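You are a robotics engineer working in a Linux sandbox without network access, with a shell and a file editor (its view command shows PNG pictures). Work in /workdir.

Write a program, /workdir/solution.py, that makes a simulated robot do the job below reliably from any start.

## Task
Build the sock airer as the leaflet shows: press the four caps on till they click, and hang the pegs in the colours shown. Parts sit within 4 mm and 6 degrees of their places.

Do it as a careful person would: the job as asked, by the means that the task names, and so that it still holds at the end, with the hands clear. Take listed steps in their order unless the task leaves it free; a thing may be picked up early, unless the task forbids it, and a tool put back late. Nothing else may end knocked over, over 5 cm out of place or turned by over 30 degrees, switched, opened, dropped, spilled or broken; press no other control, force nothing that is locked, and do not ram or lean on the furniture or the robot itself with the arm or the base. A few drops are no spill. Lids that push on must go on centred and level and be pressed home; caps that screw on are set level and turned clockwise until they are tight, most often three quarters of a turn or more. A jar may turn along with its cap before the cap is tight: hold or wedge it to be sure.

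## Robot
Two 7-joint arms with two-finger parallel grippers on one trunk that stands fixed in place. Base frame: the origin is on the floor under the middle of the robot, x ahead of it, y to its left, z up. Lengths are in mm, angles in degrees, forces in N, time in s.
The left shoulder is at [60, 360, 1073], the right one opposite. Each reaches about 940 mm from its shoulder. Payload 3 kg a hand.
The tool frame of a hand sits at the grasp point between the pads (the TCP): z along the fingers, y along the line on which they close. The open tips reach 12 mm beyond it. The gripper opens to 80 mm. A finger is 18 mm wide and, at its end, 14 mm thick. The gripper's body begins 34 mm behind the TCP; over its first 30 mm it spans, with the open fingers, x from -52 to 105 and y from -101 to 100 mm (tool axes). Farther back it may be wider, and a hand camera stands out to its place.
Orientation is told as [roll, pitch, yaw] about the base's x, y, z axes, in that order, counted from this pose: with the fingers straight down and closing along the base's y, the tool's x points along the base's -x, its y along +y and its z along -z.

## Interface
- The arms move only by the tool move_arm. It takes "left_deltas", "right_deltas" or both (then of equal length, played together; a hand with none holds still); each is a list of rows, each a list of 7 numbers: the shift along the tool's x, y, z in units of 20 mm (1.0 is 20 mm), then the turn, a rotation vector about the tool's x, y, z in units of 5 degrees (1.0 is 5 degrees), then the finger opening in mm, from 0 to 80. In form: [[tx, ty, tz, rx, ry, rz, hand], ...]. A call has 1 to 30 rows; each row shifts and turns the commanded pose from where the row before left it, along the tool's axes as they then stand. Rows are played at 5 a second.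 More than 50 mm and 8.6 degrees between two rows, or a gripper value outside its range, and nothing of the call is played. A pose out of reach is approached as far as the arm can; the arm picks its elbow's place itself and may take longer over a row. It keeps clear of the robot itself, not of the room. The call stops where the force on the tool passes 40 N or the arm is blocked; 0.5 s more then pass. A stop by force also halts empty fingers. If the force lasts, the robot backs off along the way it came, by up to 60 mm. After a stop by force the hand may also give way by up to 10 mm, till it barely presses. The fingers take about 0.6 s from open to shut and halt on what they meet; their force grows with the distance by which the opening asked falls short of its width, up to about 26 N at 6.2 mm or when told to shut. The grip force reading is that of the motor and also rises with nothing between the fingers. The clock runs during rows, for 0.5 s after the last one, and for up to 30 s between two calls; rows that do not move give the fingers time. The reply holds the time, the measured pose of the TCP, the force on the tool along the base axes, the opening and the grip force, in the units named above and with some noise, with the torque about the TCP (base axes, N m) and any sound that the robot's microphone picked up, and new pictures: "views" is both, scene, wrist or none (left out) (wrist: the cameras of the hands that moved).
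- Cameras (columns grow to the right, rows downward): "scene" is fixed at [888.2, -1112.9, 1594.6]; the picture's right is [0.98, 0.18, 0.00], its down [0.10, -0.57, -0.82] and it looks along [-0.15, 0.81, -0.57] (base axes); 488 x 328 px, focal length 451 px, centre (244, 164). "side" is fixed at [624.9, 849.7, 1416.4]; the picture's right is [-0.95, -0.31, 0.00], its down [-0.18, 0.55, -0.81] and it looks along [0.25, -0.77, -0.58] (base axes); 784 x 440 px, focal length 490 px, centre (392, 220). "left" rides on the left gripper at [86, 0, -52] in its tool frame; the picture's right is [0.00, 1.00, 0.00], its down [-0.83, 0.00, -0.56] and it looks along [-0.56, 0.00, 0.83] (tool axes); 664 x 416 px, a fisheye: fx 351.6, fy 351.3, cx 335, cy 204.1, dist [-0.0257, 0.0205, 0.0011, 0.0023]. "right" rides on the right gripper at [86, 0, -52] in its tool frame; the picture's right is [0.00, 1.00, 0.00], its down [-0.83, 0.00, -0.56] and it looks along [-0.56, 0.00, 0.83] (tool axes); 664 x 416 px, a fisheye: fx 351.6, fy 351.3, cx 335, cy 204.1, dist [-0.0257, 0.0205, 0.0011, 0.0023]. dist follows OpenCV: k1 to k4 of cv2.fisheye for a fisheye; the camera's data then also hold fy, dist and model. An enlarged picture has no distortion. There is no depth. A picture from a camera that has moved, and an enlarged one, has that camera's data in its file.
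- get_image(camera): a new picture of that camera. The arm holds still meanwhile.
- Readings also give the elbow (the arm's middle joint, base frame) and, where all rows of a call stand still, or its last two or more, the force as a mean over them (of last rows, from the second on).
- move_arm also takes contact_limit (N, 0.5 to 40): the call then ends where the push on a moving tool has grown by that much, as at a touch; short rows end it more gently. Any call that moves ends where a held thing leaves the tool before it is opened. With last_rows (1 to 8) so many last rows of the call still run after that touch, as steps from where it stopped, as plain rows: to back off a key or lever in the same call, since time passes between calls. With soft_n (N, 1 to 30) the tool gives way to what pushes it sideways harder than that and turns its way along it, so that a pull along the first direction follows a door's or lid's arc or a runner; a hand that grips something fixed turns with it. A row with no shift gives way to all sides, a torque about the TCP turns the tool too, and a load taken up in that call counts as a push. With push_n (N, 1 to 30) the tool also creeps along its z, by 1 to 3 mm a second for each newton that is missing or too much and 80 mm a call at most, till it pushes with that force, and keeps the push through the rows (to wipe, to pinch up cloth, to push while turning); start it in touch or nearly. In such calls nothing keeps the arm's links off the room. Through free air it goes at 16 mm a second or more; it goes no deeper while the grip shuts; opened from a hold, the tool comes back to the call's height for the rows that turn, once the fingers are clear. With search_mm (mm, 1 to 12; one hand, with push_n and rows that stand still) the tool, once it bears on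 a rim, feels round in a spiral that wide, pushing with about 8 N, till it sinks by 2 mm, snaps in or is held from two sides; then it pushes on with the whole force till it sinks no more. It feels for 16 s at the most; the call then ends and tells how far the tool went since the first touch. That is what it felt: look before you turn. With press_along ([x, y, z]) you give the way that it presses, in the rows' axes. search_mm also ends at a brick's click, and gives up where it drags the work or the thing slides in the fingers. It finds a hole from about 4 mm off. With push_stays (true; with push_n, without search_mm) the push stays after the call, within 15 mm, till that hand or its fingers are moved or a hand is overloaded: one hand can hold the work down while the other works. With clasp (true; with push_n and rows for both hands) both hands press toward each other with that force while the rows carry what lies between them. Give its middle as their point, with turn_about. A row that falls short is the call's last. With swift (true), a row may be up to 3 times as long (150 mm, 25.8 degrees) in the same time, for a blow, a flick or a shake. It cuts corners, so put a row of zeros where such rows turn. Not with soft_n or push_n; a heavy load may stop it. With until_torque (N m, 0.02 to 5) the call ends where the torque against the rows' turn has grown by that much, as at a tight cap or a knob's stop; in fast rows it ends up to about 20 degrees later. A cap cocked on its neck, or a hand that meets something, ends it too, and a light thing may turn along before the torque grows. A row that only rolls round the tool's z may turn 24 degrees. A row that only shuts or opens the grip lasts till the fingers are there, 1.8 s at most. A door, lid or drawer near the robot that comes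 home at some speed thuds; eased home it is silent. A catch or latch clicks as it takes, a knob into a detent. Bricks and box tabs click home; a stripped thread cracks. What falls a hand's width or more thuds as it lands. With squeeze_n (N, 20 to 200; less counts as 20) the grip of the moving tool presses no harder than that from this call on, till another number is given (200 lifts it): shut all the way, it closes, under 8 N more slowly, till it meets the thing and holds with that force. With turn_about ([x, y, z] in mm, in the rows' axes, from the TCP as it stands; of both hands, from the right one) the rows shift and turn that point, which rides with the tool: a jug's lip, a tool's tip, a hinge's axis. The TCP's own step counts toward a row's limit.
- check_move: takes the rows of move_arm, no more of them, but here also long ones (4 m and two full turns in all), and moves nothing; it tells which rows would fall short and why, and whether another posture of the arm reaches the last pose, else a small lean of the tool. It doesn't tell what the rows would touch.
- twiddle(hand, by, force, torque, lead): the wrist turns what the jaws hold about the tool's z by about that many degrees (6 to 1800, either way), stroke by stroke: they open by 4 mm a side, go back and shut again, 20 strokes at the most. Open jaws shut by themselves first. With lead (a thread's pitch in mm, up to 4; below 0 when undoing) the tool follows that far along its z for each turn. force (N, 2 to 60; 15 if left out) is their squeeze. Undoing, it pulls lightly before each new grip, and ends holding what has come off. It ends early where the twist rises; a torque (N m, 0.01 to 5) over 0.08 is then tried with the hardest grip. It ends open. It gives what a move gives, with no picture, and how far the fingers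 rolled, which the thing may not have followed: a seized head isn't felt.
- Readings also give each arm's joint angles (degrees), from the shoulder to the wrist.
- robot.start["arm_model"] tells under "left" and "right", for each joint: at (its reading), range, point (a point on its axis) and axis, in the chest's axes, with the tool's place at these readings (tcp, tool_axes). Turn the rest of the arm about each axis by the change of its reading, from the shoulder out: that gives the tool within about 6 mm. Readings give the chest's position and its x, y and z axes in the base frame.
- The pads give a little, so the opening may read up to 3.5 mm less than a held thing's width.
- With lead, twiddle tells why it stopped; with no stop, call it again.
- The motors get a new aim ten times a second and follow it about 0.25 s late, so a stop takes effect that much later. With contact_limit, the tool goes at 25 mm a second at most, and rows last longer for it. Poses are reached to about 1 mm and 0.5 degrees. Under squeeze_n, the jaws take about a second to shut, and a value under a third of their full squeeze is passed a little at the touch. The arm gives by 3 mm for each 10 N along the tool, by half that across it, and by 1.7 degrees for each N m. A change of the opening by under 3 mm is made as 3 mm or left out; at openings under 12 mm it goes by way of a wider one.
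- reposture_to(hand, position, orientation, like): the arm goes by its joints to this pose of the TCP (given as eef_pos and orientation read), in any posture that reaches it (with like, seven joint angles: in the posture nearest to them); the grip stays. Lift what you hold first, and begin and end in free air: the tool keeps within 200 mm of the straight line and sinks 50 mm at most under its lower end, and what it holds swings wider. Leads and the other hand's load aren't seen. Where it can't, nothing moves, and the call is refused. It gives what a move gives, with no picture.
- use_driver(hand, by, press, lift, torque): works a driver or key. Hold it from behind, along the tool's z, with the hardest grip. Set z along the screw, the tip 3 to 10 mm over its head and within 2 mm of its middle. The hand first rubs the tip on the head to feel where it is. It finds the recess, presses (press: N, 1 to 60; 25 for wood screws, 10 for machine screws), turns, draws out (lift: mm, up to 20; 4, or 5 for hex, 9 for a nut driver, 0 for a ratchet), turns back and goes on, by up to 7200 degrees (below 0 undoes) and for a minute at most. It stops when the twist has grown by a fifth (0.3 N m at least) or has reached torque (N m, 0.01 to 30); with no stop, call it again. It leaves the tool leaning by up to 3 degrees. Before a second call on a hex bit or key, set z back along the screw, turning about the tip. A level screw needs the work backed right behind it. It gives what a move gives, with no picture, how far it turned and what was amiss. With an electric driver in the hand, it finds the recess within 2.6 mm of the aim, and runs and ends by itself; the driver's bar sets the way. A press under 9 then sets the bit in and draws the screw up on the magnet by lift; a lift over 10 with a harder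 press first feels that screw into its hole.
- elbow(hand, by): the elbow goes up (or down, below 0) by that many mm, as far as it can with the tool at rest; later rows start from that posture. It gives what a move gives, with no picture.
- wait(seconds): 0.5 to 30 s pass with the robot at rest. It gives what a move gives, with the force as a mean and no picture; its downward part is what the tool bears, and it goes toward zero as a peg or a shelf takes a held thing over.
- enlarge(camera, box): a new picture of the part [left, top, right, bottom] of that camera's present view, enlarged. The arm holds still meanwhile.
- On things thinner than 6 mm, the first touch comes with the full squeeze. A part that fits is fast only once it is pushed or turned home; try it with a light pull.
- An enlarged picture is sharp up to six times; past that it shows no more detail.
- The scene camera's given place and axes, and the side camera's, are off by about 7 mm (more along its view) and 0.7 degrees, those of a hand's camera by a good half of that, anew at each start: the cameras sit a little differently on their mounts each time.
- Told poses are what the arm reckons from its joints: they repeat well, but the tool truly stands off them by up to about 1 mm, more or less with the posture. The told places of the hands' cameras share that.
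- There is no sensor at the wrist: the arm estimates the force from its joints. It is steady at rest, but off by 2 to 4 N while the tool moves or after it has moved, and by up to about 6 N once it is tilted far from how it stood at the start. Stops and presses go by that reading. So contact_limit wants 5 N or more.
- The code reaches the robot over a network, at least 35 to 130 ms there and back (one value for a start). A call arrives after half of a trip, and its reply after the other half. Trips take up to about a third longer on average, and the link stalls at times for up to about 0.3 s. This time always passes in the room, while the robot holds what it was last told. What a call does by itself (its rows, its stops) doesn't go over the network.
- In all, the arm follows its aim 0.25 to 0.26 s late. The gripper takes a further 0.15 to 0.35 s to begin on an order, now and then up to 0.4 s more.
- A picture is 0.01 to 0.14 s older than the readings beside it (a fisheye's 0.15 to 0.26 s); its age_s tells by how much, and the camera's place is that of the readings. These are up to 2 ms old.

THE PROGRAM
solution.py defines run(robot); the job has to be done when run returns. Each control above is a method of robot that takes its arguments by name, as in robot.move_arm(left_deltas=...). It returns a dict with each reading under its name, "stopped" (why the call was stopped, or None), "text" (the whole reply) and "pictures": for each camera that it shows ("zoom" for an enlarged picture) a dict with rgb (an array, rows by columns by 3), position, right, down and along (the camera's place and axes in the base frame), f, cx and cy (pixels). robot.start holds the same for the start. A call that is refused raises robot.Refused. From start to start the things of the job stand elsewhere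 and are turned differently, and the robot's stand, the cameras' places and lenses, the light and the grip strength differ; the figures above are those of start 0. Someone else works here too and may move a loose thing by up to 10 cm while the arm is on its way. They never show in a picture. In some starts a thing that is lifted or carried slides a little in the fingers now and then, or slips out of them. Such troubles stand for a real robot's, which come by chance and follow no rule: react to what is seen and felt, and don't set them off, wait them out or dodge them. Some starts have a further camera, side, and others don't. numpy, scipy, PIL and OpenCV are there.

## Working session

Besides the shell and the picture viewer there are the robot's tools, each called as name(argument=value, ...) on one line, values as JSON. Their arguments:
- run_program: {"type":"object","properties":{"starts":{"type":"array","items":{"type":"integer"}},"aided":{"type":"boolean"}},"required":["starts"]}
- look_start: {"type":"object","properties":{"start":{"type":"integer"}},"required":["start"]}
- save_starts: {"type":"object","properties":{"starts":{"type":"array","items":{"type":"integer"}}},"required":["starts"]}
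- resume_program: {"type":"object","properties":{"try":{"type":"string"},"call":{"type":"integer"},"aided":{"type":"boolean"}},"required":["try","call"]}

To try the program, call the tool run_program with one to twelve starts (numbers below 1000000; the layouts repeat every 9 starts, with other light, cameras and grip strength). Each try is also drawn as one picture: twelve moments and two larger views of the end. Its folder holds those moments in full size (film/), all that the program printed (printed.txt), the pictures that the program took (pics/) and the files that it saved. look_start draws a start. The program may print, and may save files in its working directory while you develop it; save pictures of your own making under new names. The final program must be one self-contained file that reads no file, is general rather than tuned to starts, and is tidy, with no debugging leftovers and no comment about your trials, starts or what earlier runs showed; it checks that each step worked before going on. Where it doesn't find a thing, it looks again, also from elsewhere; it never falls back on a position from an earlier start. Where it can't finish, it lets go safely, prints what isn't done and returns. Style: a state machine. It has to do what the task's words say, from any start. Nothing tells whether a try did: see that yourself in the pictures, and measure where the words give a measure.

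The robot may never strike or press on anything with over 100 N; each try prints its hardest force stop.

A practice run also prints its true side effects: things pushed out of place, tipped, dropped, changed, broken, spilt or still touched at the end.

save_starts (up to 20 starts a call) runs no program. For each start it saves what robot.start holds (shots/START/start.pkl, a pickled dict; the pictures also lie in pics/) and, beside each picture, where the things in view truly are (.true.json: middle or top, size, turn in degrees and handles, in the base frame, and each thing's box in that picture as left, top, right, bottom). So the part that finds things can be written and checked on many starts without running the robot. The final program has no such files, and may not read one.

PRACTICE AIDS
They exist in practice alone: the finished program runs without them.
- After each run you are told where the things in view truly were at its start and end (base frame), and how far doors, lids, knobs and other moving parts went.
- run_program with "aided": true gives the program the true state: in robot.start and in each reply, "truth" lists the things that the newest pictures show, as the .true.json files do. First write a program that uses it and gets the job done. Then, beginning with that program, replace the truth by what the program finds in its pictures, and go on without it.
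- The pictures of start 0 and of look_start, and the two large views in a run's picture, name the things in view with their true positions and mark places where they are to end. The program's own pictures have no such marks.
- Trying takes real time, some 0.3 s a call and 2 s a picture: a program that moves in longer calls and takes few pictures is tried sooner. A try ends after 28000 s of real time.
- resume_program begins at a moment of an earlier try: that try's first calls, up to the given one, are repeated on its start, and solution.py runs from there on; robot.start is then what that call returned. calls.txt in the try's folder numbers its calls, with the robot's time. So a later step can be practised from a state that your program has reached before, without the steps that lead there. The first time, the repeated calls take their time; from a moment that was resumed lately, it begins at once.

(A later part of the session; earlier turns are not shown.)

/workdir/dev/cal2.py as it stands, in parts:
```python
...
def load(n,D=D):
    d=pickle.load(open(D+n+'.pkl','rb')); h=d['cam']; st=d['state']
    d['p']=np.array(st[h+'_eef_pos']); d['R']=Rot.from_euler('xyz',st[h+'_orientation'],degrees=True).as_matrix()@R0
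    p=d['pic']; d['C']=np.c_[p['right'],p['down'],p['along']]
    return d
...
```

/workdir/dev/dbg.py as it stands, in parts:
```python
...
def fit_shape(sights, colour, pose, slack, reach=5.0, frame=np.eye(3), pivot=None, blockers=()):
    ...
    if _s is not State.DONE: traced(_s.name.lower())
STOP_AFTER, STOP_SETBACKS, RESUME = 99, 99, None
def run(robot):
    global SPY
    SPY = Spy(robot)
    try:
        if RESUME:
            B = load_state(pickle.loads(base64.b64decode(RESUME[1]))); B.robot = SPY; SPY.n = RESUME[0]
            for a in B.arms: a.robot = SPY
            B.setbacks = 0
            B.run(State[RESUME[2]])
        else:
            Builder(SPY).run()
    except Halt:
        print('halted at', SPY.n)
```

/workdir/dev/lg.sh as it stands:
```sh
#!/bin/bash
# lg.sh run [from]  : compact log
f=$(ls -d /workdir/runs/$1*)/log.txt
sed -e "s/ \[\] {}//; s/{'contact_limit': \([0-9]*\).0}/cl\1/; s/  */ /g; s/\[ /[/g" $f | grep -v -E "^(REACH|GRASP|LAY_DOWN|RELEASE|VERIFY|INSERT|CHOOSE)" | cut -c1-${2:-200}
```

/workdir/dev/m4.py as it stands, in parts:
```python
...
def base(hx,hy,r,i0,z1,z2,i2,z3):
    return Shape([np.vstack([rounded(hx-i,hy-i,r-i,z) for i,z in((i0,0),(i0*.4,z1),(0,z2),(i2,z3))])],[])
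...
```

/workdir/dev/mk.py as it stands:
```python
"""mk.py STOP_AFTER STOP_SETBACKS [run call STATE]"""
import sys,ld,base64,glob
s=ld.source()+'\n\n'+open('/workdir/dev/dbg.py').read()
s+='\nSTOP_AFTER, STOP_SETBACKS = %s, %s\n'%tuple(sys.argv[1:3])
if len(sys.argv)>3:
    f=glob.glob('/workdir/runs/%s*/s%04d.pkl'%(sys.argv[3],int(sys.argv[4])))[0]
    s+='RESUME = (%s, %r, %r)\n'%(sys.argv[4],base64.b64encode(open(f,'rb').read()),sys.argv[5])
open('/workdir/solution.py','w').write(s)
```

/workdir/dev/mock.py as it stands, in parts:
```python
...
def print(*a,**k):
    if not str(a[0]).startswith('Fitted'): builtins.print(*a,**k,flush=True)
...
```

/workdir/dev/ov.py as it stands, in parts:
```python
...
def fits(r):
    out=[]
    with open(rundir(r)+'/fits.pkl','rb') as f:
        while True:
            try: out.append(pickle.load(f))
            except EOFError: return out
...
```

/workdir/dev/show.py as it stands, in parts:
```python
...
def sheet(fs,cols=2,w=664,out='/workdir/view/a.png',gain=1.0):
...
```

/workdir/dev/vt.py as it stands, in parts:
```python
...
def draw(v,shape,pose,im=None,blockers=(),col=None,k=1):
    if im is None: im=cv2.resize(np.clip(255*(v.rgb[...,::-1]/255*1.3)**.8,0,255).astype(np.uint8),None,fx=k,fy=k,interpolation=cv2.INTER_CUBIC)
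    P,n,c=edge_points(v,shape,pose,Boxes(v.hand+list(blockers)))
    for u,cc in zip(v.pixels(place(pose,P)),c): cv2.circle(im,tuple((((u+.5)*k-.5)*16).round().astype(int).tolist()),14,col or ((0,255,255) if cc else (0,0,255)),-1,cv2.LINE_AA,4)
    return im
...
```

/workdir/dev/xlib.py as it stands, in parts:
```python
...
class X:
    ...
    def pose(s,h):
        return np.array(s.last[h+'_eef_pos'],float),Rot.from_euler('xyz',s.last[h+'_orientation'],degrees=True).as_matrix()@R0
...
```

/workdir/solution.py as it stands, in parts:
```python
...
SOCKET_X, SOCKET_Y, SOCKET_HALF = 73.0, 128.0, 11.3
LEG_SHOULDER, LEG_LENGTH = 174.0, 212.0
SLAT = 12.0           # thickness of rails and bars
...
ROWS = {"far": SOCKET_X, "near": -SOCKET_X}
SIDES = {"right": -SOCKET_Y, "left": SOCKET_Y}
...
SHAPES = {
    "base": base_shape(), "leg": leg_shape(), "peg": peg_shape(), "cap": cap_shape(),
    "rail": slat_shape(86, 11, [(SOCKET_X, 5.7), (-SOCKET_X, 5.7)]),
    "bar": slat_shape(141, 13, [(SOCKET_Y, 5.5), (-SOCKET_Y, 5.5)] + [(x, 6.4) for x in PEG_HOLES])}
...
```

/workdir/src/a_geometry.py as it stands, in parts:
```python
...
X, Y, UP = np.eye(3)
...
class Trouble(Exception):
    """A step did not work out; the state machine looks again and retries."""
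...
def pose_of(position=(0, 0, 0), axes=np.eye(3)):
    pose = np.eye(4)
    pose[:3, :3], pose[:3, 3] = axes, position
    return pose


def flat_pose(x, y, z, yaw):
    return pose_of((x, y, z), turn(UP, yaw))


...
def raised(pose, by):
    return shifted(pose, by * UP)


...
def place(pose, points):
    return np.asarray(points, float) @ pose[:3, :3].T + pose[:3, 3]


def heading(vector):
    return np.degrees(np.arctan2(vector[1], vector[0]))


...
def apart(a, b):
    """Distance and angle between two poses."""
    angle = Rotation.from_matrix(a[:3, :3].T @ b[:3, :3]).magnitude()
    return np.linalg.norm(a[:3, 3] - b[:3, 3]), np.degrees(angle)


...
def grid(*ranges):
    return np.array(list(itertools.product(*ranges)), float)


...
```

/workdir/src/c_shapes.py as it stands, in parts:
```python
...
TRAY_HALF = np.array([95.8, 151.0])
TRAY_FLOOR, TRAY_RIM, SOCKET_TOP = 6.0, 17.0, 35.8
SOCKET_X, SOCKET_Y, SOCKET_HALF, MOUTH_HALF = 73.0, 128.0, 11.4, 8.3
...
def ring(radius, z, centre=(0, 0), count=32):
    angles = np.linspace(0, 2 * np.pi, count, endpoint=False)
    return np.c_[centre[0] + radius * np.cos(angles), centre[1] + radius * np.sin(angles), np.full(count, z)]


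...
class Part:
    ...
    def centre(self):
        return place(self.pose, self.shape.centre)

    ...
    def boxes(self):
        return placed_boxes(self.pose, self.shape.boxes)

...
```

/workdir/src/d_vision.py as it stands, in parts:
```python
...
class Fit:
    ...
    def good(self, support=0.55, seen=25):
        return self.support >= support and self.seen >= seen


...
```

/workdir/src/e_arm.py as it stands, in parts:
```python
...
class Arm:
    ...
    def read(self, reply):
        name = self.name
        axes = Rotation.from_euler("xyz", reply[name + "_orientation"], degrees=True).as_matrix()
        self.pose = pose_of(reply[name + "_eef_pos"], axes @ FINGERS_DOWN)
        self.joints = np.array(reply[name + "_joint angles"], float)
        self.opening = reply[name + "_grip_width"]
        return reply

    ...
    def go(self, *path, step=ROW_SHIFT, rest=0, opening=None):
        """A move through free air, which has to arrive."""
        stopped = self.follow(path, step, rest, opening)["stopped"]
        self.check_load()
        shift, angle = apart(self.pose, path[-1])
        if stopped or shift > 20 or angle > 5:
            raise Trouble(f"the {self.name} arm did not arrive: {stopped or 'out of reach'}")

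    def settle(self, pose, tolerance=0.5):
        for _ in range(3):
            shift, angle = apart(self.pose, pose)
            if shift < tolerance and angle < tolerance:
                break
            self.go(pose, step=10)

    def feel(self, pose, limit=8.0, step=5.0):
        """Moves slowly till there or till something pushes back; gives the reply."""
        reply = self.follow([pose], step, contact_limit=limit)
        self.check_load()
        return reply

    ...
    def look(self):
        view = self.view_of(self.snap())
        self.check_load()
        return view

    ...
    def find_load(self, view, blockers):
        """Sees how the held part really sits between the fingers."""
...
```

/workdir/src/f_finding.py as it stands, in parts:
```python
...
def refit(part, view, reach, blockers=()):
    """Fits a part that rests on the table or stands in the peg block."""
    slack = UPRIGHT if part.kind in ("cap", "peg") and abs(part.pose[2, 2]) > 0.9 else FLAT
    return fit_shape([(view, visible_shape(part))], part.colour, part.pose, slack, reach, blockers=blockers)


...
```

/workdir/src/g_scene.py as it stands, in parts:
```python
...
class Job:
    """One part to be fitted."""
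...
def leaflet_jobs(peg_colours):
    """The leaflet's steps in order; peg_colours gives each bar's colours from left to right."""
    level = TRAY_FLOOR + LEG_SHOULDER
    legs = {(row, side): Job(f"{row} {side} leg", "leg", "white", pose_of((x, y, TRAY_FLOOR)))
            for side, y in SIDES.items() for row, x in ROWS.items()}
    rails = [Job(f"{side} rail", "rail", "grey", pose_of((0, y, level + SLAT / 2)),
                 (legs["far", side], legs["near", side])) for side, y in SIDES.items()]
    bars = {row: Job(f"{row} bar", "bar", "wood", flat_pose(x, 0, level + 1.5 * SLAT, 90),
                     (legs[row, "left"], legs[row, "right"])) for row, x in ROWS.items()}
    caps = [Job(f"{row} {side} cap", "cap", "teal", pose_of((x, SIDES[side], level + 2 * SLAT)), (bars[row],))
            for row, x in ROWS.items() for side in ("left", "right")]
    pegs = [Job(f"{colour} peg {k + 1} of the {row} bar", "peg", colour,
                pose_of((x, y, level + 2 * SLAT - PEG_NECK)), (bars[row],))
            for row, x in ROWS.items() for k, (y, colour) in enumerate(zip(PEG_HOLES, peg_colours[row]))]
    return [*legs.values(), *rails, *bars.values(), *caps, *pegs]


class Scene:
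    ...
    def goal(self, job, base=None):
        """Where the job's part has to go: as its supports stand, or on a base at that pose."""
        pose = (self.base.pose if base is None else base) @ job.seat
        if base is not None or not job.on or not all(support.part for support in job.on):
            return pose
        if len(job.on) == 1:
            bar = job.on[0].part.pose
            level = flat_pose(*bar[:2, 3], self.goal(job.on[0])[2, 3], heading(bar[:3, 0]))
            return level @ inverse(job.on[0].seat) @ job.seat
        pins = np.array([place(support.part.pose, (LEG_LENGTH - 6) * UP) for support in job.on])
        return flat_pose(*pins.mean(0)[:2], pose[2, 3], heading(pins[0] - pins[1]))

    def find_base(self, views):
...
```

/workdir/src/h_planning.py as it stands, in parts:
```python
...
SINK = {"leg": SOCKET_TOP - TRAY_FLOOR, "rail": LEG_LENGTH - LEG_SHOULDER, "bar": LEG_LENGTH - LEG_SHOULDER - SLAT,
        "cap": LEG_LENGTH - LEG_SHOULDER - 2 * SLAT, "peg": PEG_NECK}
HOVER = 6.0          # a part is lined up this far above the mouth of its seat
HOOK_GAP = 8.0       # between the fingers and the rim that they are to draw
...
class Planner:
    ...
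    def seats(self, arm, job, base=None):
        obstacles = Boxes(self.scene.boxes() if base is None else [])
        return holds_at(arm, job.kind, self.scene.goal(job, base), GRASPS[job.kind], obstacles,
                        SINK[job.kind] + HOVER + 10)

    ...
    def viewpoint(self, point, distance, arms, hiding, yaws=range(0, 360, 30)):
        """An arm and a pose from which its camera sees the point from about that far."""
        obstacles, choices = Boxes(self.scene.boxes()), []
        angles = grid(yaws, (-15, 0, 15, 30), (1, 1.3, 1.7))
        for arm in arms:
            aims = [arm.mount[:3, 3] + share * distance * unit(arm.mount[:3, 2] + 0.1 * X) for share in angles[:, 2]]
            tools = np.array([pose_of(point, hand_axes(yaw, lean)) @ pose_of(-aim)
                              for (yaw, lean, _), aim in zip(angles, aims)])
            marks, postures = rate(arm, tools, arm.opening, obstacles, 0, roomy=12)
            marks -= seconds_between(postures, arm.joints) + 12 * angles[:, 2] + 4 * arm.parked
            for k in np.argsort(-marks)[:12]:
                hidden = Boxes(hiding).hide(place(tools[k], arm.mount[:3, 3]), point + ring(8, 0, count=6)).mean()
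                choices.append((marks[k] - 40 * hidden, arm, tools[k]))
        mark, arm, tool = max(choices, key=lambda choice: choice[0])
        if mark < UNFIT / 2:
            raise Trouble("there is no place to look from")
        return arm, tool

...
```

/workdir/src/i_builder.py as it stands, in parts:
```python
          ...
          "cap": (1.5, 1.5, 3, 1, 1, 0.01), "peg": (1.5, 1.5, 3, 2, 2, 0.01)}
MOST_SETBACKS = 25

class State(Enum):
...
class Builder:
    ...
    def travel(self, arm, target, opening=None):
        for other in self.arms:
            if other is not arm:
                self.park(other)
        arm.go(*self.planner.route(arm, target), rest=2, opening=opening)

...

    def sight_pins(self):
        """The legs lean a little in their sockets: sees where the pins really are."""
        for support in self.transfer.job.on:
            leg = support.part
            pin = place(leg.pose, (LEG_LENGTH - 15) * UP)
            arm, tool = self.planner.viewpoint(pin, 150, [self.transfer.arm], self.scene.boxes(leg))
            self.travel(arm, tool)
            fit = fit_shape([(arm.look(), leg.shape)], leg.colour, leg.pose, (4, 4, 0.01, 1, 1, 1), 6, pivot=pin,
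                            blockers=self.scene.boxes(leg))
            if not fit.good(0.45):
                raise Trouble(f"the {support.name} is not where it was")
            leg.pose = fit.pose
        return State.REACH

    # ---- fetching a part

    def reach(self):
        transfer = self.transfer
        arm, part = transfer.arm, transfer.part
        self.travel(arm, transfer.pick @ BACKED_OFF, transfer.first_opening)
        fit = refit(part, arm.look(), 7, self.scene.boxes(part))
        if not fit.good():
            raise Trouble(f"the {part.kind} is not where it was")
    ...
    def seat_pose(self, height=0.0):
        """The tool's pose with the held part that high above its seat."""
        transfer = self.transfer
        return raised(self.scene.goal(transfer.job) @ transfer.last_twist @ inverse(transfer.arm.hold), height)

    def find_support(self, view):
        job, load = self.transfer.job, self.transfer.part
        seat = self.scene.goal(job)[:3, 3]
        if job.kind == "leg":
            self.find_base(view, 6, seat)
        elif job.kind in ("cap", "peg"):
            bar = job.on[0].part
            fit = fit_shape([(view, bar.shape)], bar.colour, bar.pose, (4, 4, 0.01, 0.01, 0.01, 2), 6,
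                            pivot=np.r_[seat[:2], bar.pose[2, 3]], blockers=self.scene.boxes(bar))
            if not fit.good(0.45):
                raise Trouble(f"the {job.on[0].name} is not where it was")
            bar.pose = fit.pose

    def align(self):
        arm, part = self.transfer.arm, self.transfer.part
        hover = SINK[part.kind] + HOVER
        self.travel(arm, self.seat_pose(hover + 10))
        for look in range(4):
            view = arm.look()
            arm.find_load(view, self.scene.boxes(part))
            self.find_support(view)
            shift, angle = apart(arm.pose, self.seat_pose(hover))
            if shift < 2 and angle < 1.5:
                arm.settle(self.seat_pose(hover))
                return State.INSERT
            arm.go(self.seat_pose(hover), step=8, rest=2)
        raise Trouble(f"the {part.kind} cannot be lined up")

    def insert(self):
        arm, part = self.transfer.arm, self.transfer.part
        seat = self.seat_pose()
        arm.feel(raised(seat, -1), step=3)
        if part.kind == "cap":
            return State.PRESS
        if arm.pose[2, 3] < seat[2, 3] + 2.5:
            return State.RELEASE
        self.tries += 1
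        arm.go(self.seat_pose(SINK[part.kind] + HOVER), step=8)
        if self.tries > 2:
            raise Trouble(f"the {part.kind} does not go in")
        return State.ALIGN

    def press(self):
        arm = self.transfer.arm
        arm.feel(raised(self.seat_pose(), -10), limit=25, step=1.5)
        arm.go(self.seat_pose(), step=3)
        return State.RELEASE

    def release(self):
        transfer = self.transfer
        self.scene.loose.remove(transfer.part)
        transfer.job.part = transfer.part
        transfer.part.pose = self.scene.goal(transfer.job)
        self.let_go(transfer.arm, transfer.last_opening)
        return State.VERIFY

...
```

```bash
cd /workdir; sed -i 's/TRAY_FLOOR, TRAY_RIM, SOCKET_TOP = 6.0, 17.0, 35.8/TRAY_FLOOR, TRAY_RIM, SOCKET_TOP = 6.0, 16.6, 35.8/' src/c_shapes.py
python3 - <<'E'
f='/workdir/src/i_builder.py'; s=open(f).read()
a=s.index('    def align(self):'); b=s.index('    def release(self):')
s=s[:a]+'''    def align(self):
        arm, part = self.transfer.arm, self.transfer.part
        hover = SINK[part.kind] + HOVER
        self.travel(arm, self.seat_pose(hover))
        for _ in range(3):
            view = arm.look()
            arm.find_load(view, self.scene.boxes(part))
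            self.find_support(view)
            shift, angle = apart(arm.pose, self.seat_pose(hover))
            if shift < 2.5 and angle < 2:
                return State.INSERT
            arm.go(self.seat_pose(hover), step=8, rest=2)
        raise Trouble(f"the {part.kind} cannot be lined up")

    def insert(self):
        arm, part = self.transfer.arm, self.transfer.part
        seat, mouth = self.seat_pose(), self.seat_pose(SINK[part.kind] + 5)
        arm.go(mouth, step=8)
        arm.settle(mouth)
        arm.feel(raised(seat, -1), step=3)
        if part.kind == "cap":
            return State.PRESS
        if arm.pose[2, 3] < seat[2, 3] + 2.5:
            return State.RELEASE
        self.tries += 1
        arm.go(self.seat_pose(SINK[part.kind] + HOVER), step=8)
        if self.tries > 2:
            raise Trouble(f"the {part.kind} does not go in")
        return State.ALIGN

    def press(self):
        arm = self.transfer.arm
        arm.feel(raised(self.seat_pose(), -10), limit=25, step=1.5)
        arm.go(self.seat_pose(), step=3)
        return State.RELEASE

'''+s[b:]
open(f,'w').write(s)
f='/workdir/src/h_planning.py'; s=open(f).read()
s=s.replace('HOVER = 6.0 ','HOVER = 16.0').replace('SINK[job.kind] + HOVER + 10','SINK[job.kind] + HOVER')
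open(f,'w').write(s)
E
cd dev; python3 mk.py 20 1 011 105 CHOOSE; grep -n HOVER ../src/*.py
```

```text
../src/h_planning.py:11:HOVER = 16.0         # a part is lined up this far above the mouth of its seat
../src/h_planning.py:213:                        SINK[job.kind] + HOVER)
../src/i_builder.py:229:        hover = SINK[part.kind] + HOVER
../src/i_builder.py:252:        arm.go(self.seat_pose(SINK[part.kind] + HOVER), step=8)
```

resume_program(try="011_start0", call=105, aided=true)

```text
start 0: the program ran to its end; ended at 396 s after 130 calls; force stops 0; side effects: none; picture: runs/012_start0/film.png
truly, at the start (base frame, mm): teal airer base middle [836.0, 13.0, 758.0], turned -97.0 degrees; white airer leg middle [852.0, 216.0, 748.0], turned -84.0 degrees; white airer leg middle [830.0, 269.0, 748.0], turned -87.0 degrees; white airer leg middle [830.0, 310.0, 748.0], turned -90.0 degrees; white airer leg middle [849.0, 353.0, 748.0], turned -84.0 degrees; grey end rail middle [624.0, 291.0, 746.0], turned 3.0 degrees; wooden peg bar middle [619.0, -12.0, 746.0], turned -88.0 degrees; grey end rail middle [682.0, 244.0, 746.0], turned -7.0 degrees; wooden peg bar middle [681.0, -43.0, 746.0], turned -86.0 degrees; red dolly peg middle [826.0, -249.0, 786.0], turned -76.0 degrees; red dolly peg middle [790.0, -304.0, 786.0], turned -76.0 degrees; yellow dolly peg middle [769.0, -216.0, 786.0], turned -76.0 degrees; yellow dolly peg middle [848.0, -336.0, 786.0], turned -76.0 degrees; purple dolly peg middle [801.0, -347.0, 786.0], turned -76.0 degrees; purple dolly peg middle [815.0, -205.0, 786.0], turned -76.0 degrees; blue dolly peg middle [837.0, -292.0, 786.0], turned -76.0 degrees
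truly, at the end (base frame, mm): teal airer base middle [688.0, 4.0, 758.0], turned -91.0 degrees; white airer leg middle [759.0, -125.0, 852.0], turned 178.0 degrees; white airer leg middle [613.0, -123.0, 852.0], turned 179.0 degrees; white airer leg middle [617.0, 133.0, 852.0], turned 179.0 degrees; white airer leg middle [763.0, 131.0, 852.0], turned 179.0 degrees; grey end rail middle [691.0, 131.0, 926.0], turned 89.0 degrees; wooden peg bar middle [771.0, -491.0, 746.0], turned 180.0 degrees; grey end rail middle [687.0, -124.0, 926.0], turned 89.0 degrees; wooden peg bar middle [769.0, -560.0, 746.0], turned 180.0 degrees; red dolly peg middle [826.0, -249.0, 786.0], turned -76.0 degrees; red dolly peg middle [790.0, -304.0, 786.0], turned -76.0 degrees; yellow dolly peg middle [769.0, -216.0, 786.0], turned -76.0 degrees; yellow dolly peg middle [848.0, -336.0, 786.0], turned -76.0 degrees; purple dolly peg middle [801.0, -347.0, 786.0], turned -76.0 degrees; purple dolly peg middle [815.0, -205.0, 786.0], turned -76.0 degrees; blue dolly peg middle [837.0, -292.0, 786.0], turned -76.0 degrees
Fitted the near right leg
Fitted the far left leg
Fitted the near left leg
Fitted the right rail
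Fitted the left rail
halt sight_pins the far left leg is not where it was
halted at 235
```

```bash
cd /workdir/dev; ./lg.sh 012 170
```

```text
 PLAN left leg (766,490) y180 l34 -> near right leg (613,-113) y-91 l-54 m58 o28/28 cpu 0s
 fit #107 leg 0.98/187 moved [-0.8 0.3 0. ] [-0. -0. 0.1] err [-0.8 0.3 0. ]
 #109 t=201 l cl8 [766.2, 490.1, 756.2] F [1.1, 0.6, -0.3] w 28.5 
ALIGN #114 t=206
 fit #116 leg 0.96/131 moved [-1. -0.2 -0.2] [0.5 0.3 -0.1] err [-0.4 -0.6 0.2]
 fit #116 base 0.80/160 moved [-0.5 -0.3 -0. ] [-0. -0. 0.6] err [-0.4 0.4 -0.1]
 #121 t=218 l cl8 [613.3, -114.0, 821.0] F [1.3, 1.5, 2.2] w 15.4 stopped in row 13 (left hand): the force on the tool changed by as much as was asked; the commanded pose
 fit #124 leg 0.94/143 moved [0.4 0.1 -0. ] [0.4 0.1 -0.1] err [0.1 0.5 -0. ]
 PLAN left leg (841,352) y6 l-9 -> SPOT (741,490) y-180 l-10 m56 o28/28 cpu 1s
 fit #126 leg 0.98/192 moved [0.3 0.1 0. ] [-0. 0. -0.2] err [-1.2 0.3 0. ]
 #128 t=230 l cl8 [842.1, 351.9, 755.5] F [2.5, 0.2, -1.6] w 28.5 
 #133 t=241 l cl8 [741.6, 490.5, 755.3] F [0.2, 1.9, 2.8] w 15.4 
 PLAN left leg (766,490) y180 l34 -> far left leg (762,140) y-90 l-55 m61 o28/28 cpu 0s
 fit #137 leg 0.98/186 moved [-1.4 0.3 0. ] [-0. -0. -0.2] err [-0.4 0.3 0. ]
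 #139 t=250 l cl8 [765.8, 490.8, 756.3] F [2.1, 0.1, -1.2] w 28.5 
ALIGN #144 t=255
 fit #146 leg 0.91/128 moved [-0.9 -0.1 0.9] [1.1 0.4 -0.1] err [-0. -0.6 1.1]
 fit #146 base 0.91/237 moved [-0. -0.1 -0. ] [0. 0. -0.2] err [-0.9 0.7 -0.1]
 fit #148 leg 0.89/129 moved [0. 0.1 -0.2] [-0.5 -0.1 0. ] err [-0.4 -0. 0.8]
 fit #148 base 0.90/222 moved [-0. 0.4 -0. ] [0. 0. 0.2] err [-0.6 0.9 -0.1]
 #150 t=265 l cl8 [763.3, 140.7, 820.5] F [-1.0, 3.8, 9.0] w 15.4 
 fit #153 leg 0.93/139 moved [0.4 0. -0. ] [0.4 0.1 -0. ] err [-0.2 0.7 -0. ]
 PLAN left leg (806,309) y0 l0 -> SPOT (823,325) y-150 l0 m58 o28/28 cpu 1s
 fit #155 leg 0.98/208 moved [0.8 0.3 0. ] [0. 0. -0.1] err [-1.2 -0.1 0. ]
 #157 t=277 l cl8 [808.5, 309.4, 754.0] F [1.1, 1.4, -0.4] w 28.5 
 #164 t=289 l cl8 [823.5, 326.7, 754.0] F [1.3, 1.2, 0.5] w 15.4 
 PLAN left leg (831,330) y-150 l34 -> near left leg (616,142) y-90 l-54 m61 o28/28 cpu 0s
 fit #168 leg 0.99/186 moved [-1. 0.3 0. ] [0. -0. 0.3] err [-0. 0.3 0. ]
 #170 t=298 l cl8 [830.7, 330.5, 757.1] F [2.2, 2.1, -1.5] w 28.5 
ALIGN #175 t=303
 fit #177 leg 0.93/127 moved [-0.5 0.1 1.6] [1. 0.1 -0.1] err [0.3 -0.6 1.4]
 fit #177 base 0.82/209 moved [0.3 -0.9 -0. ] [0. 0. -0.1] err [-0.5 -0.1 -0.1]
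 #180 t=310 l cl8 [617.2, 142.8, 847.1] F [1.2, 2.0, -0.7] w 15.4 stopped in row 5 (left hand): the force on the tool changed by as much as was asked; the commanded pose 
ALIGN #181 t=312
 fit #183 leg 0.91/128 moved [0. -0. 0.] [0.1 0.1 0.1] err [0.2 -0.9 1.2]
 fit #183 base 0.87/205 moved [-0. -0.2 -0. ] [0. 0. 0.] err [-0.5 -0.3 -0.1]
 #187 t=319 l cl8 [616.6, 143.1, 820.3] F [0.4, 1.4, 3.0] w 15.4 stopped in row 12 (left hand): the force on the tool changed by as much as was asked; the commanded pose 
 fit #190 leg 0.94/140 moved [0.1 0.4 -0. ] [0.1 0.1 -0. ] err [-0.1 0.3 -0. ]
 PLAN left rail (770,420) y180 l10 -> right rail (685,-124) y179 l9 m60 o34/34 cpu 1s
SIGHT_PINS #190 t=322
 fit #192 leg 1.00/32 moved [0.9 0.6 0. ] [-0. -0. -0.4] err [0.3 0.1 -0.1]
 fit #194 leg 0.90/42 moved [1.4 0.4 -0. ] [-0.2 -0.4 -0.1] err [1.5 0.1 -0.1]
 fit #196 rail 0.99/353 moved [0.5 0.3 -0. ] [-0. -0. 0.4] err [0.5 0.3 -0. ]
 #198 t=339 l cl8 [771.0, 420.5, 755.0] F [2.6, -0.4, 0.0] w 34.6 
ALIGN #201 t=342
 fit #203 rail 0.87/245 moved [-0. 0.1 -0.9] [0.1 -0.5 -0.1] err [-0.2 -0.1 -1.2]
 fit #205 rail 0.86/244 moved [0. -0. -0.1] [0. -0.1 0. ] err [-0. 0.2 -1. ]
 #207 t=353 l cl8 [687.3, -124.1, 935.7] F [1.9, -0.2, 1.2] w 21.1 
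 fit #210 rail 0.93/297 moved [0.7 0. 0. ] [0.1 -0.2 -0.1] err [0.1 0.2 -0. ]
 PLAN left rail (622,290) y-86 l0 -> left rail (689,131) y0 l0 m61 o34/34 cpu 0s
SIGHT_PINS #210 t=356
 fit #212 leg 1.00/64 moved [0.1 0.9 0. ] [0.6 -0.5 -0.4] err [0.6 1.3 -0. ]
 fit #214 leg 0.80/92 moved [0.2 0.7 0. ] [0.4 -0.4 -0.2] err [0.6 1.2 -0. ]
 fit #216 rail 0.99/348 moved [0.9 1. -0. ] [0. 0. -0.1] err [-0.7 0.3 -0. ]
 #218 t=368 l cl8 [623.6, 291.7, 754.3] F [0.8, -0.9, 0.3] w 34.2 
ALIGN #223 t=373
 fit #225 rail 0.95/266 moved [0.5 -0.1 -0.6] [-0. 0.3 -0. ] err [-0. -0.2 -0.6]
 #229 t=383 l cl8 [690.5, 131.7, 933.9] F [2.4, 0.4, -0.4] w 21.1 
 fit #232 rail 0.97/287 moved [0.2 -0.7 -0.4] [-0. 0. -0.3] err [-1. 0.6 -0.4]
 PLAN right bar (770,-560) y0 l-14 -> far bar (760,3) y89 l-14 m57 o38/38 cpu 0s
SIGHT_PINS #232 t=386
 fit #235 leg 0.00/0 moved [0. 0. 0.] [0. 0. 0.] err [0.6 1.3 -0. ]
 TROUBLE the far left leg is not where it was
```

View /workdir/runs/012_start0/film.png

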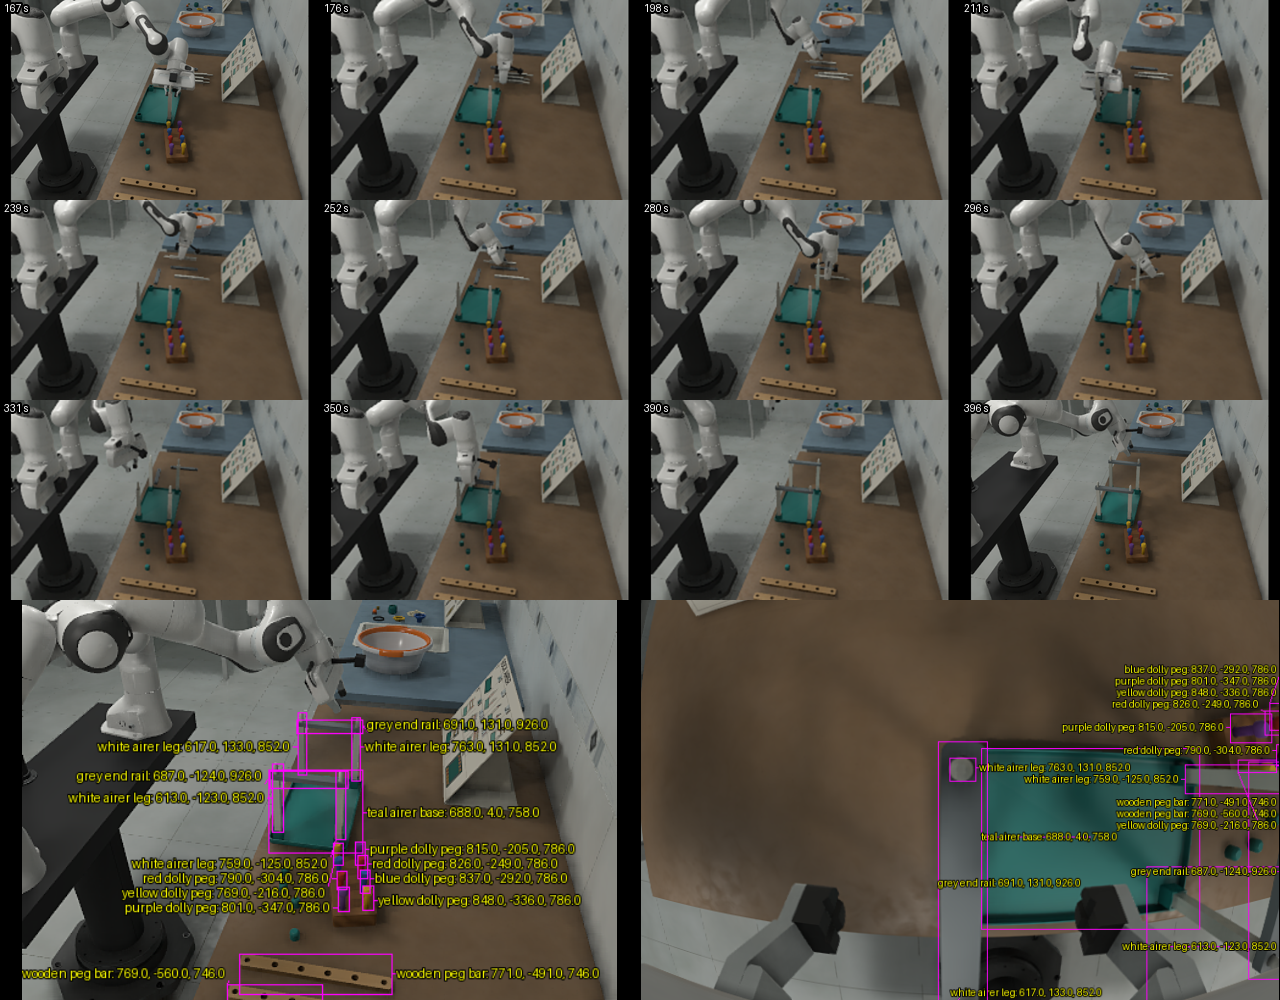

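```bash
cd /workdir; python3 - <<'E'
f='/workdir/src/g_scene.py'; s=open(f).read()
s=s.replace('''    rails = [Job(f"{side} rail", "rail", "grey", pose_of((0, y, level + SLAT / 2)),
                 (legs["far", side], legs["near", side])) for side, y in SIDES.items()]
    bars = {row: Job(f"{row} bar", "bar", "wood", flat_pose(x, 0, level + 1.5 * SLAT, 90),
                     (legs[row, "left"], legs[row, "right"])) for row, x in ROWS.items()}
''','''    rails = {side: Job(f"{side} rail", "rail", "grey", pose_of((0, y, level + SLAT / 2)),
                       (legs["far", side], legs["near", side])) for side, y in SIDES.items()}
    bars = {row: Job(f"{row} bar", "bar", "wood", flat_pose(x, 0, level + 1.5 * SLAT, 90),
                     (rails["left"], rails["right"])) for row, x in ROWS.items()}
''').replace("*legs.values(), *rails, *bars","*legs.values(), *rails.values(), *bars")
s=s.replace('''        pins = np.array([place(support.part.pose, (LEG_LENGTH - 6) * UP) for support in job.on])
        return flat_pose(*pins.mean(0)[:2], pose[2, 3], heading(pins[0] - pins[1]))
''','''        pins = np.array([self.pin(job, support.part) for support in job.on])
        return flat_pose(*pins.mean(0)[:2], pose[2, 3], heading(pins[0] - pins[1]))

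    def pin(self, job, part):
        """Where the pin for a slat stands on this leg, or in this rail."""
        if part.kind == "leg":
            return place(part.pose, (LEG_LENGTH - 15) * UP)
        holes = place(part.pose, grid((SOCKET_X, -SOCKET_X), (0,), (SLAT / 2,)))
        return min(holes, key=lambda hole: np.linalg.norm(hole - place(self.base.pose, job.seat[:3, 3])))
''')
open(f,'w').write(s)
f='/workdir/src/i_builder.py'; s=open(f).read()
a=s.index('    def sight_pins(self):'); b=s.index('    # ---- fetching a part')
s=s[:a]+'''    def find_fitted(self, job, view, pivot):
        """Sees where a part that is already on really stands, round that point."""
        part = job.part
        fit = fit_shape([(view, part.shape)], part.colour, part.pose, PLAY[part.kind], 6, pivot=pivot,
                        blockers=self.scene.boxes(part))
        if not fit.good(0.45):
            raise Trouble(f"the {job.name} is not where it was")
        part.pose = fit.pose

    def sight_pins(self):
        """A slat in the hand hides the pins that it goes on, so they are looked at first."""
        job = self.transfer.job
        for support in job.on:
            pin = self.scene.pin(job, support.part)
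            arm, tool = self.planner.viewpoint(pin, 150, [self.transfer.arm], self.scene.boxes(support.part))
            self.travel(arm, tool)
            self.find_fitted(support, arm.look(), pin)
        return State.REACH

'''+s[b:]
a=s.index('    def find_support(self, view):'); b=s.index('    def align(self):')
s=s[:a]+'''    def find_support(self, view):
        job = self.transfer.job
        seat = self.scene.goal(job)[:3, 3]
        if job.kind == "leg":
            self.find_base(view, 6, seat)
        elif job.kind in ("cap", "peg"):
            self.find_fitted(job.on[0], view, np.r_[seat[:2], job.on[0].part.centre[2]])

'''+s[b:]
s=s.replace('MOST_SETBACKS = 25','PLAY = {"leg": (4, 4, 0.01, 1, 1, 1), "rail": (4, 4, 0.01, 0.01, 0.01, 2), "bar": (4, 4, 0.01, 0.01, 0.01, 2)}\nMOST_SETBACKS = 25')
s=s.replace("arm.feel(raised(seat, -1), step=3)","arm.feel(raised(seat, -1), limit=12 + 4 * self.tries, step=3)")
open(f,'w').write(s)
f='/workdir/src/h_planning.py'; s=open(f).read()
s=s.replace("point + ring(8, 0, count=6)).mean()","point + ring(10, 0, count=6)).mean()")
open(f,'w').write(s)
f='/workdir/dev/dbg.py'; s=open(f).read()
s=s.replace("            B.setbacks = 0\n","            B.setbacks = 0\n            FIXUP(B)\n").replace("STOP_AFTER, STOP_SETBACKS, RESUME = 99, 99, None","""STOP_AFTER, STOP_SETBACKS, RESUME = 99, 99, None
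def FIXUP(B):
    J = B.scene.jobs
    for j in J:
        if j.kind == 'bar': j.on = (J[5], J[4])""")
open(f,'w').write(s)
E
ls runs/012_start0/s*.pkl | tail -5; cd dev; python3 mk.py 20 1 012 232 CHOOSE
```

```text
runs/012_start0/s0201.pkl
runs/012_start0/s0210.pkl
runs/012_start0/s0214.pkl
runs/012_start0/s0223.pkl
runs/012_start0/s0232.pkl
```

resume_program(try="012_start0", call=232, aided=true)

```text
start 0: the program ran to its end; ended at 484 s after 59 calls; force stops 0; side effects: airer cap3 is still touched; picture: runs/013_start0/film.png
truly, at the start (base frame, mm): teal airer base middle [836.0, 13.0, 758.0], turned -97.0 degrees; white airer leg middle [852.0, 216.0, 748.0], turned -84.0 degrees; white airer leg middle [830.0, 269.0, 748.0], turned -87.0 degrees; white airer leg middle [830.0, 310.0, 748.0], turned -90.0 degrees; white airer leg middle [849.0, 353.0, 748.0], turned -84.0 degrees; grey end rail middle [624.0, 291.0, 746.0], turned 3.0 degrees; wooden peg bar middle [619.0, -12.0, 746.0], turned -88.0 degrees; grey end rail middle [682.0, 244.0, 746.0], turned -7.0 degrees; wooden peg bar middle [681.0, -43.0, 746.0], turned -86.0 degrees; red dolly peg middle [826.0, -249.0, 786.0], turned -76.0 degrees; red dolly peg middle [790.0, -304.0, 786.0], turned -76.0 degrees; yellow dolly peg middle [769.0, -216.0, 786.0], turned -76.0 degrees; yellow dolly peg middle [848.0, -336.0, 786.0], turned -76.0 degrees; purple dolly peg middle [801.0, -347.0, 786.0], turned -76.0 degrees; purple dolly peg middle [815.0, -205.0, 786.0], turned -76.0 degrees; blue dolly peg middle [837.0, -292.0, 786.0], turned -76.0 degrees
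truly, at the end (base frame, mm): teal airer base middle [688.0, 4.0, 758.0], turned -91.0 degrees; white airer leg middle [759.0, -125.0, 852.0], turned 178.0 degrees; white airer leg middle [614.0, -123.0, 852.0], turned 179.0 degrees; white airer leg middle [617.0, 133.0, 852.0], turned 179.0 degrees; white airer leg middle [763.0, 131.0, 852.0], turned 179.0 degrees; grey end rail middle [690.0, 131.0, 926.0], turned 89.0 degrees; wooden peg bar middle [616.0, 6.0, 938.0], turned -91.0 degrees; grey end rail middle [686.0, -124.0, 926.0], turned 89.0 degrees; wooden peg bar middle [761.0, 3.0, 938.0], turned -91.0 degrees; red dolly peg middle [826.0, -249.0, 786.0], turned -76.0 degrees; red dolly peg middle [790.0, -304.0, 786.0], turned -76.0 degrees; yellow dolly peg middle [769.0, -216.0, 786.0], turned -76.0 degrees; yellow dolly peg middle [848.0, -336.0, 786.0], turned -76.0 degrees; purple dolly peg middle [801.0, -347.0, 786.0], turned -76.0 degrees; purple dolly peg middle [815.0, -205.0, 786.0], turned -76.0 degrees; blue dolly peg middle [837.0, -292.0, 786.0], turned -76.0 degrees
Fitted the far bar
Fitted the near bar
halt align the cap cannot be lined up
halted at 291
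```

```bash
cd /workdir/dev; ./lg.sh 013 170; python3 ov.py 013 2 800 $(grep "fit #" ../runs/013*/log.txt | grep cap | sed 's/.*fit #\([0-9]*\).*/\1/' | uniq)
```

```text
 PLAN right bar (770,-560) y0 l-14 -> far bar (761,3) y89 l-14 m57 o38/38 cpu 0s
SIGHT_PINS #232 t=0
 fit #235 rail 0.99/227 moved [0.4 0.1 -0. ] [-0. -0. 0.1] err [-0.7 1.4 -0. ]
 fit #237 rail 0.97/230 moved [0.2 0.7 0. ] [0. 0. 0.1] err [-0.3 0.7 -0.1]
 fit #239 bar 0.95/464 moved [-0.8 0.9 0. ] [-0. 0. -0.] err [0.2 0.9 0. ]
 #241 t=410 r cl8 [768.7, -558.9, 755.4] F [-1.3, 0.6, 0.1] w 38.1 
ALIGN #246 t=414
 fit #248 bar 0.86/380 moved [0. -0.3 0.4] [-0.1 0. -0. ] err [-0.4 0.5 0.8]
 fit #250 bar 0.85/381 moved [-0.1 0. -0. ] [0. -0.1 0. ] err [-0.3 0.3 0.5]
 #252 t=425 r {'contact_limit': 12} [761.4, 4.1, 947.8] F [-1.1, -0.9, 2.6] w 25.3 
 fit #255 bar 0.98/433 moved [-0.1 -0.1 0.4] [-0.2 -0.3 0. ] err [-0.6 0.5 0.4]
 PLAN right bar (770,-490) y0 l0 -> near bar (615,5) y89 l0 m62 o38/38 cpu 0s
SIGHT_PINS #255 t=428
 fit #257 rail 0.98/189 moved [0.1 0.5 0. ] [-0. -0. -0.2] err [-0.7 0.7 -0. ]
 fit #259 rail 0.99/243 moved [-0.2 0.1 0. ] [0. -0. 0.] err [-0.6 0.9 -0.1]
 fit #261 bar 0.95/487 moved [1. 0.2 0. ] [-0. 0. -0.2] err [-0. 1.2 0. ]
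 #263 t=443 r cl8 [771.6, -489.1, 753.5] F [-0.5, -0.6, 0.8] w 38.4 
ALIGN #268 t=448
 fit #270 bar 0.98/324 moved [0.1 -0. 0.5] [-0.3 -0.1 -0.1] err [-0.9 1. 0.8]
 #275 t=459 r {'contact_limit': 12} [616.2, 7.3, 945.5] F [-1.4, -0.2, 3.7] w 25.3 
 fit #278 bar 0.98/454 moved [0.3 0.3 0.7] [-0.2 -0.3 0.1] err [-0.4 0.2 0.7]
 PLAN right cap (715,-409) y-179 l30 -> far left cap (763,131) y-150 l29 m59 o32/32 cpu 2s
 fit #280 cap 1.00/42 moved [1.2 -0.4 0. ] [0. -0. -0.] 
 #282 t=472 r cl8 [716.4, -409.8, 757.0] F [-0.2, 0.2, 0.2] w 32.3 
ALIGN #284 t=474
 fit #286 cap 0.69/36 moved [-0.1 0.2 -0.7] [-1.2 2.4 0. ] 
 fit #286 cap 0.77/35 moved [-3.3 -1.6 3.5] [-0.4 1. 0.1] 
 fit #286 cap 0.71/35 moved [2.5 1.7 -0.4] [1.1 -1.7 -0.1] 
 fit #286 cap 0.81/36 moved [-3.3 -1.6 -0.9] [-3. 5.5 0.1] 
 fit #286 bar 0.81/178 moved [-0.7 -0.1 0. ] [-0. -0. 0.] err [-0.2 0.5 -0. ]
 fit #288 cap 0.78/36 moved [0.2 0.1 0.3] [0. -0.2 -0. ] 
 fit #288 cap 0.77/35 moved [-3.6 -2. 4. ] [0.9 -1.7 0. ] 
 fit #288 cap 0.75/36 moved [2.8 1.6 1.6] [2. -3.7 -0. ] 
 fit #288 cap 0.81/36 moved [-3. -1.7 -0.4] [-1.7 3. 0. ] 
 fit #288 bar 0.79/135 moved [-0.2 0.7 0. ] [-0. -0. 0.1] err [-0.3 1.2 -0. ]
 fit #290 cap 0.78/36 moved [0. 0.1 -0.3] [-0.1 0.2 0. ] 
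 fit #290 cap 0.78/36 moved [-3.8 -2.1 3.1] [0.6 -1.1 0. ] 
 fit #290 cap 0.74/35 moved [2.8 1.6 1. ] [1.8 -3.2 -0. ] 
 fit #290 cap 0.79/39 moved [-3.4 -1.9 -1.7] [-1.5 2.6 0. ] 
 fit #290 cap 0.74/39 moved [0.7 0.4 1.4] [2.7 -4.7 -0. ] 
 fit #290 cap 0.78/36 moved [-0.8 -0.4 -2.5] [-2.4 4.2 -0. ] 
 fit #290 cap 0.74/35 moved [-1.2 -0.6 4.5] [2.4 -4.2 -0. ] 
 fit #290 cap 0.42/55 moved [2.3 1.2 0. ] [0.6 -1.1 -0. ] 
 fit #290 cap 0.67/39 moved [-3.6 -2. 4.1] [3.5 -6.1 -0. ] 
 fit #290 cap 0.23/47 moved [3.3 1.9 1.4] [1.9 -3.2 0. ] 
 fit #290 cap 0.77/35 moved [3.4 1.9 3.6] [4.1 -7.2 0. ] 
 fit #290 cap 0.78/36 moved [2.5 1.5 -1.1] [-0.7 1.4 -0. ] 
 fit #290 cap 0.67/43 moved [-2.3 -1.3 0.2] [1.1 -1.8 -0. ] 
 fit #290 cap 0.72/36 moved [-4.3 -2.4 -3.1] [-4.1 7.3 -0. ] 
 fit #290 cap 0.75/36 moved [-0.9 -0.5 6.9] [4.6 -8.1 -0. ] 
 fit #290 cap 0.74/35 moved [-1.5 -0.8 2.1] [0.3 -0.5 -0. ] 
 fit #290 cap 0.42/53 moved [2. 1.2 -0.1] [-0. 0. 0.] 
 fit #290 cap 0.45/56 moved [2.2 1.3 0.1] [-1.8 3. 0. ] 
 fit #290 cap 0.48/52 moved [2.4 1.2 6.8] [0.5 -0.9 -0. ] 
 fit #290 cap 0.75/36 moved [-1.7 -0.9 -5. ] [-5.5 9.8 0. ] 
 fit #290 cap 0.54/37 moved [-2.5 -1.5 0.2] [-0.1 0.2 -0. ] 
 fit #290 cap 0.27/45 moved [3.4 1.9 0.7] [1.5 -2.6 0. ] 
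 fit #290 cap 0.26/35 moved [1.8 1. -1.9] [0.1 -0.2 0. ] 
 fit #290 cap 0.72/36 moved [1.6 1. -5.3] [-3. 5.5 0. ] 
 fit #290 cap 0.52/54 moved [-1.5 -0.9 3.2] [0.7 -1.1 -0. ] 
 fit #290 cap 0.41/37 moved [-1.6 -0.9 1.5] [0.6 -1.1 -0. ] 
 fit #290 cap 0.68/34 moved [0.4 0.2 -3.8] [-0.3 0.5 0. ] 
 fit #290 cap 0.69/35 moved [-1.9 -1. -1.3] [-2. 3.7 0. ] 
 fit #290 cap 0.42/55 moved [1.9 1.1 0.7] [0.1 -0.2 0. ] 
 fit #290 cap 0.42/50 moved [1.4 0.7 -2.7] [-2.2 3.6 -0.1] 
 fit #290 bar 0.61/115 moved [-1. -0.1 0. ] [-0. 0. 0.7] err [0.3 1.1 -0. ]
 TROUBLE the cap cannot be lined up
```

View /workdir/view/a.png

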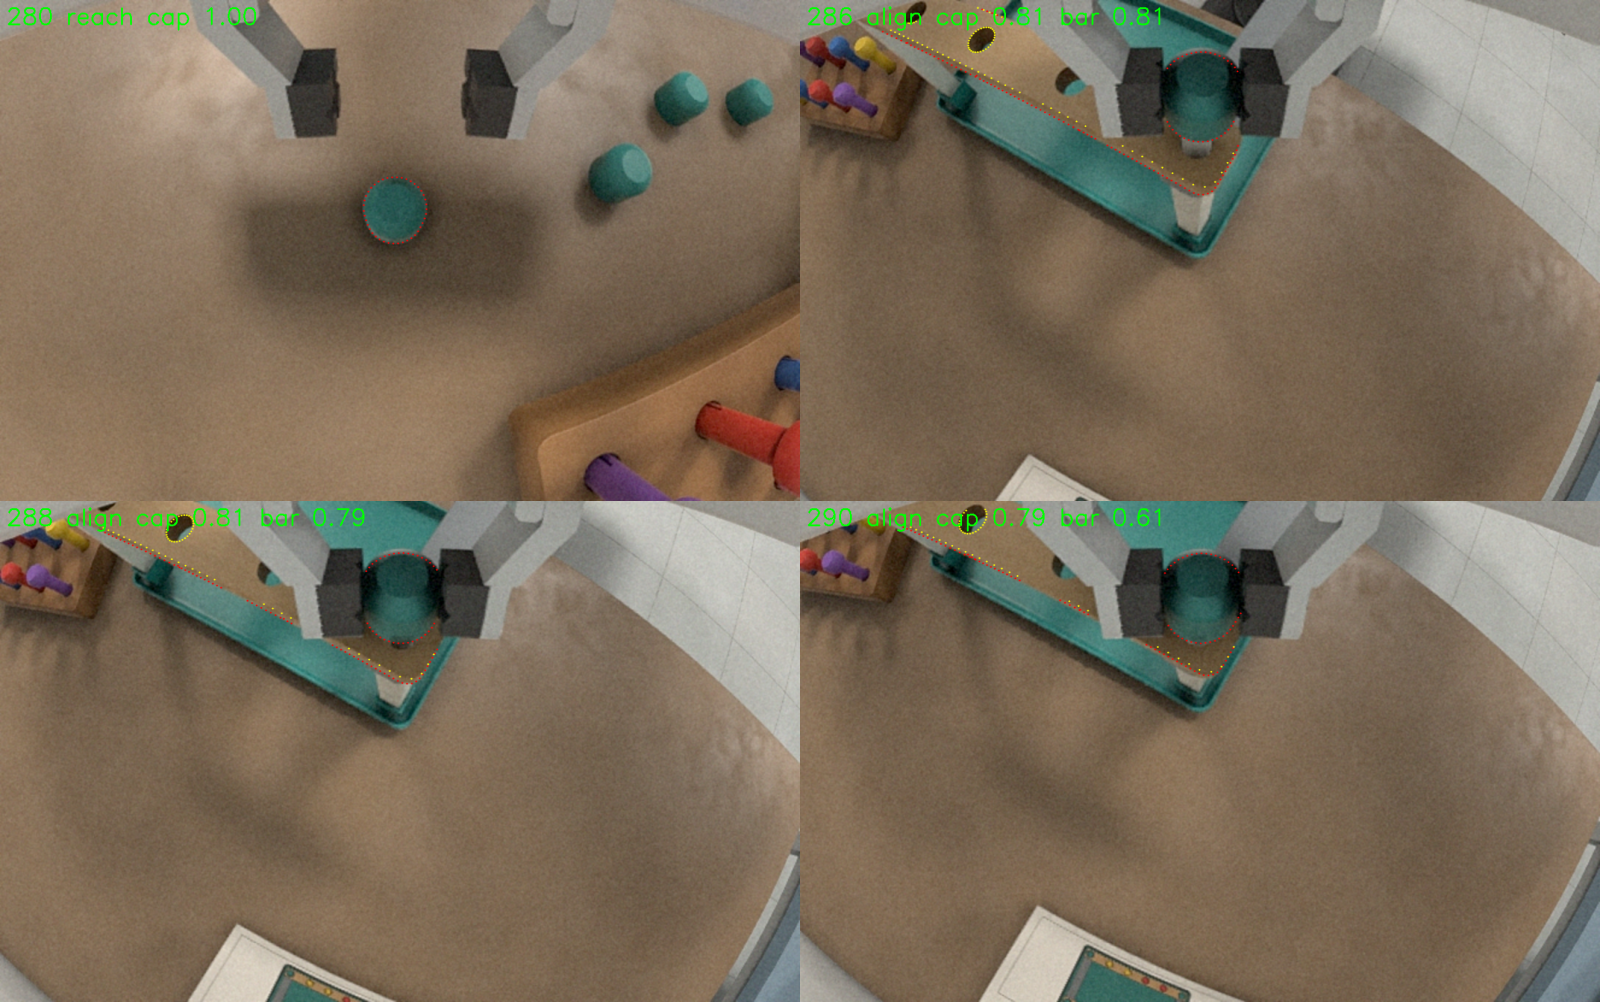

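```bash
cd /workdir/dev; cat > t1.py <<'E'
exec(open('/workdir/dev/ov.py').read().split("if __name__")[0])
F=[f for f in fits('013') if f['kind']=='cap']
ims=[]
v=view('013',286); f=[f for f in F if f['n']==286][0]
k=7
for pose in (None,f['pose'],f['fit'][0]):
    im=draw(v,SHAPES['cap'],pose if pose is not None else raised(f['pose'],500),None,[],k=k)[::-1,::-1]
    ims.append(im[20*k:150*k,270*k:400*k].copy())
v=view('013',280); f=[f for f in F if f['n']==280][0]
st=pickle.load(open('/workdir/runs/013_start0/s0278.pkl','rb'))
im=None
for p in st['scene']['loose']:
    if p['kind']=='cap':
        P=Part('cap','teal',p['pose']); ft=refit(P,v,7); print(ft.support,ft.seen)
        im=draw(v,SHAPES['cap'],ft.pose,im,[],k=k)
im=im[::-1,::-1]
ims.append(im[50*k:220*k,480*k:650*k].copy())
sheet(ims,2,900)
E
python3 t1.py
```

```text
1.0 42
1.0 40
1.0 35
1.0 30
```

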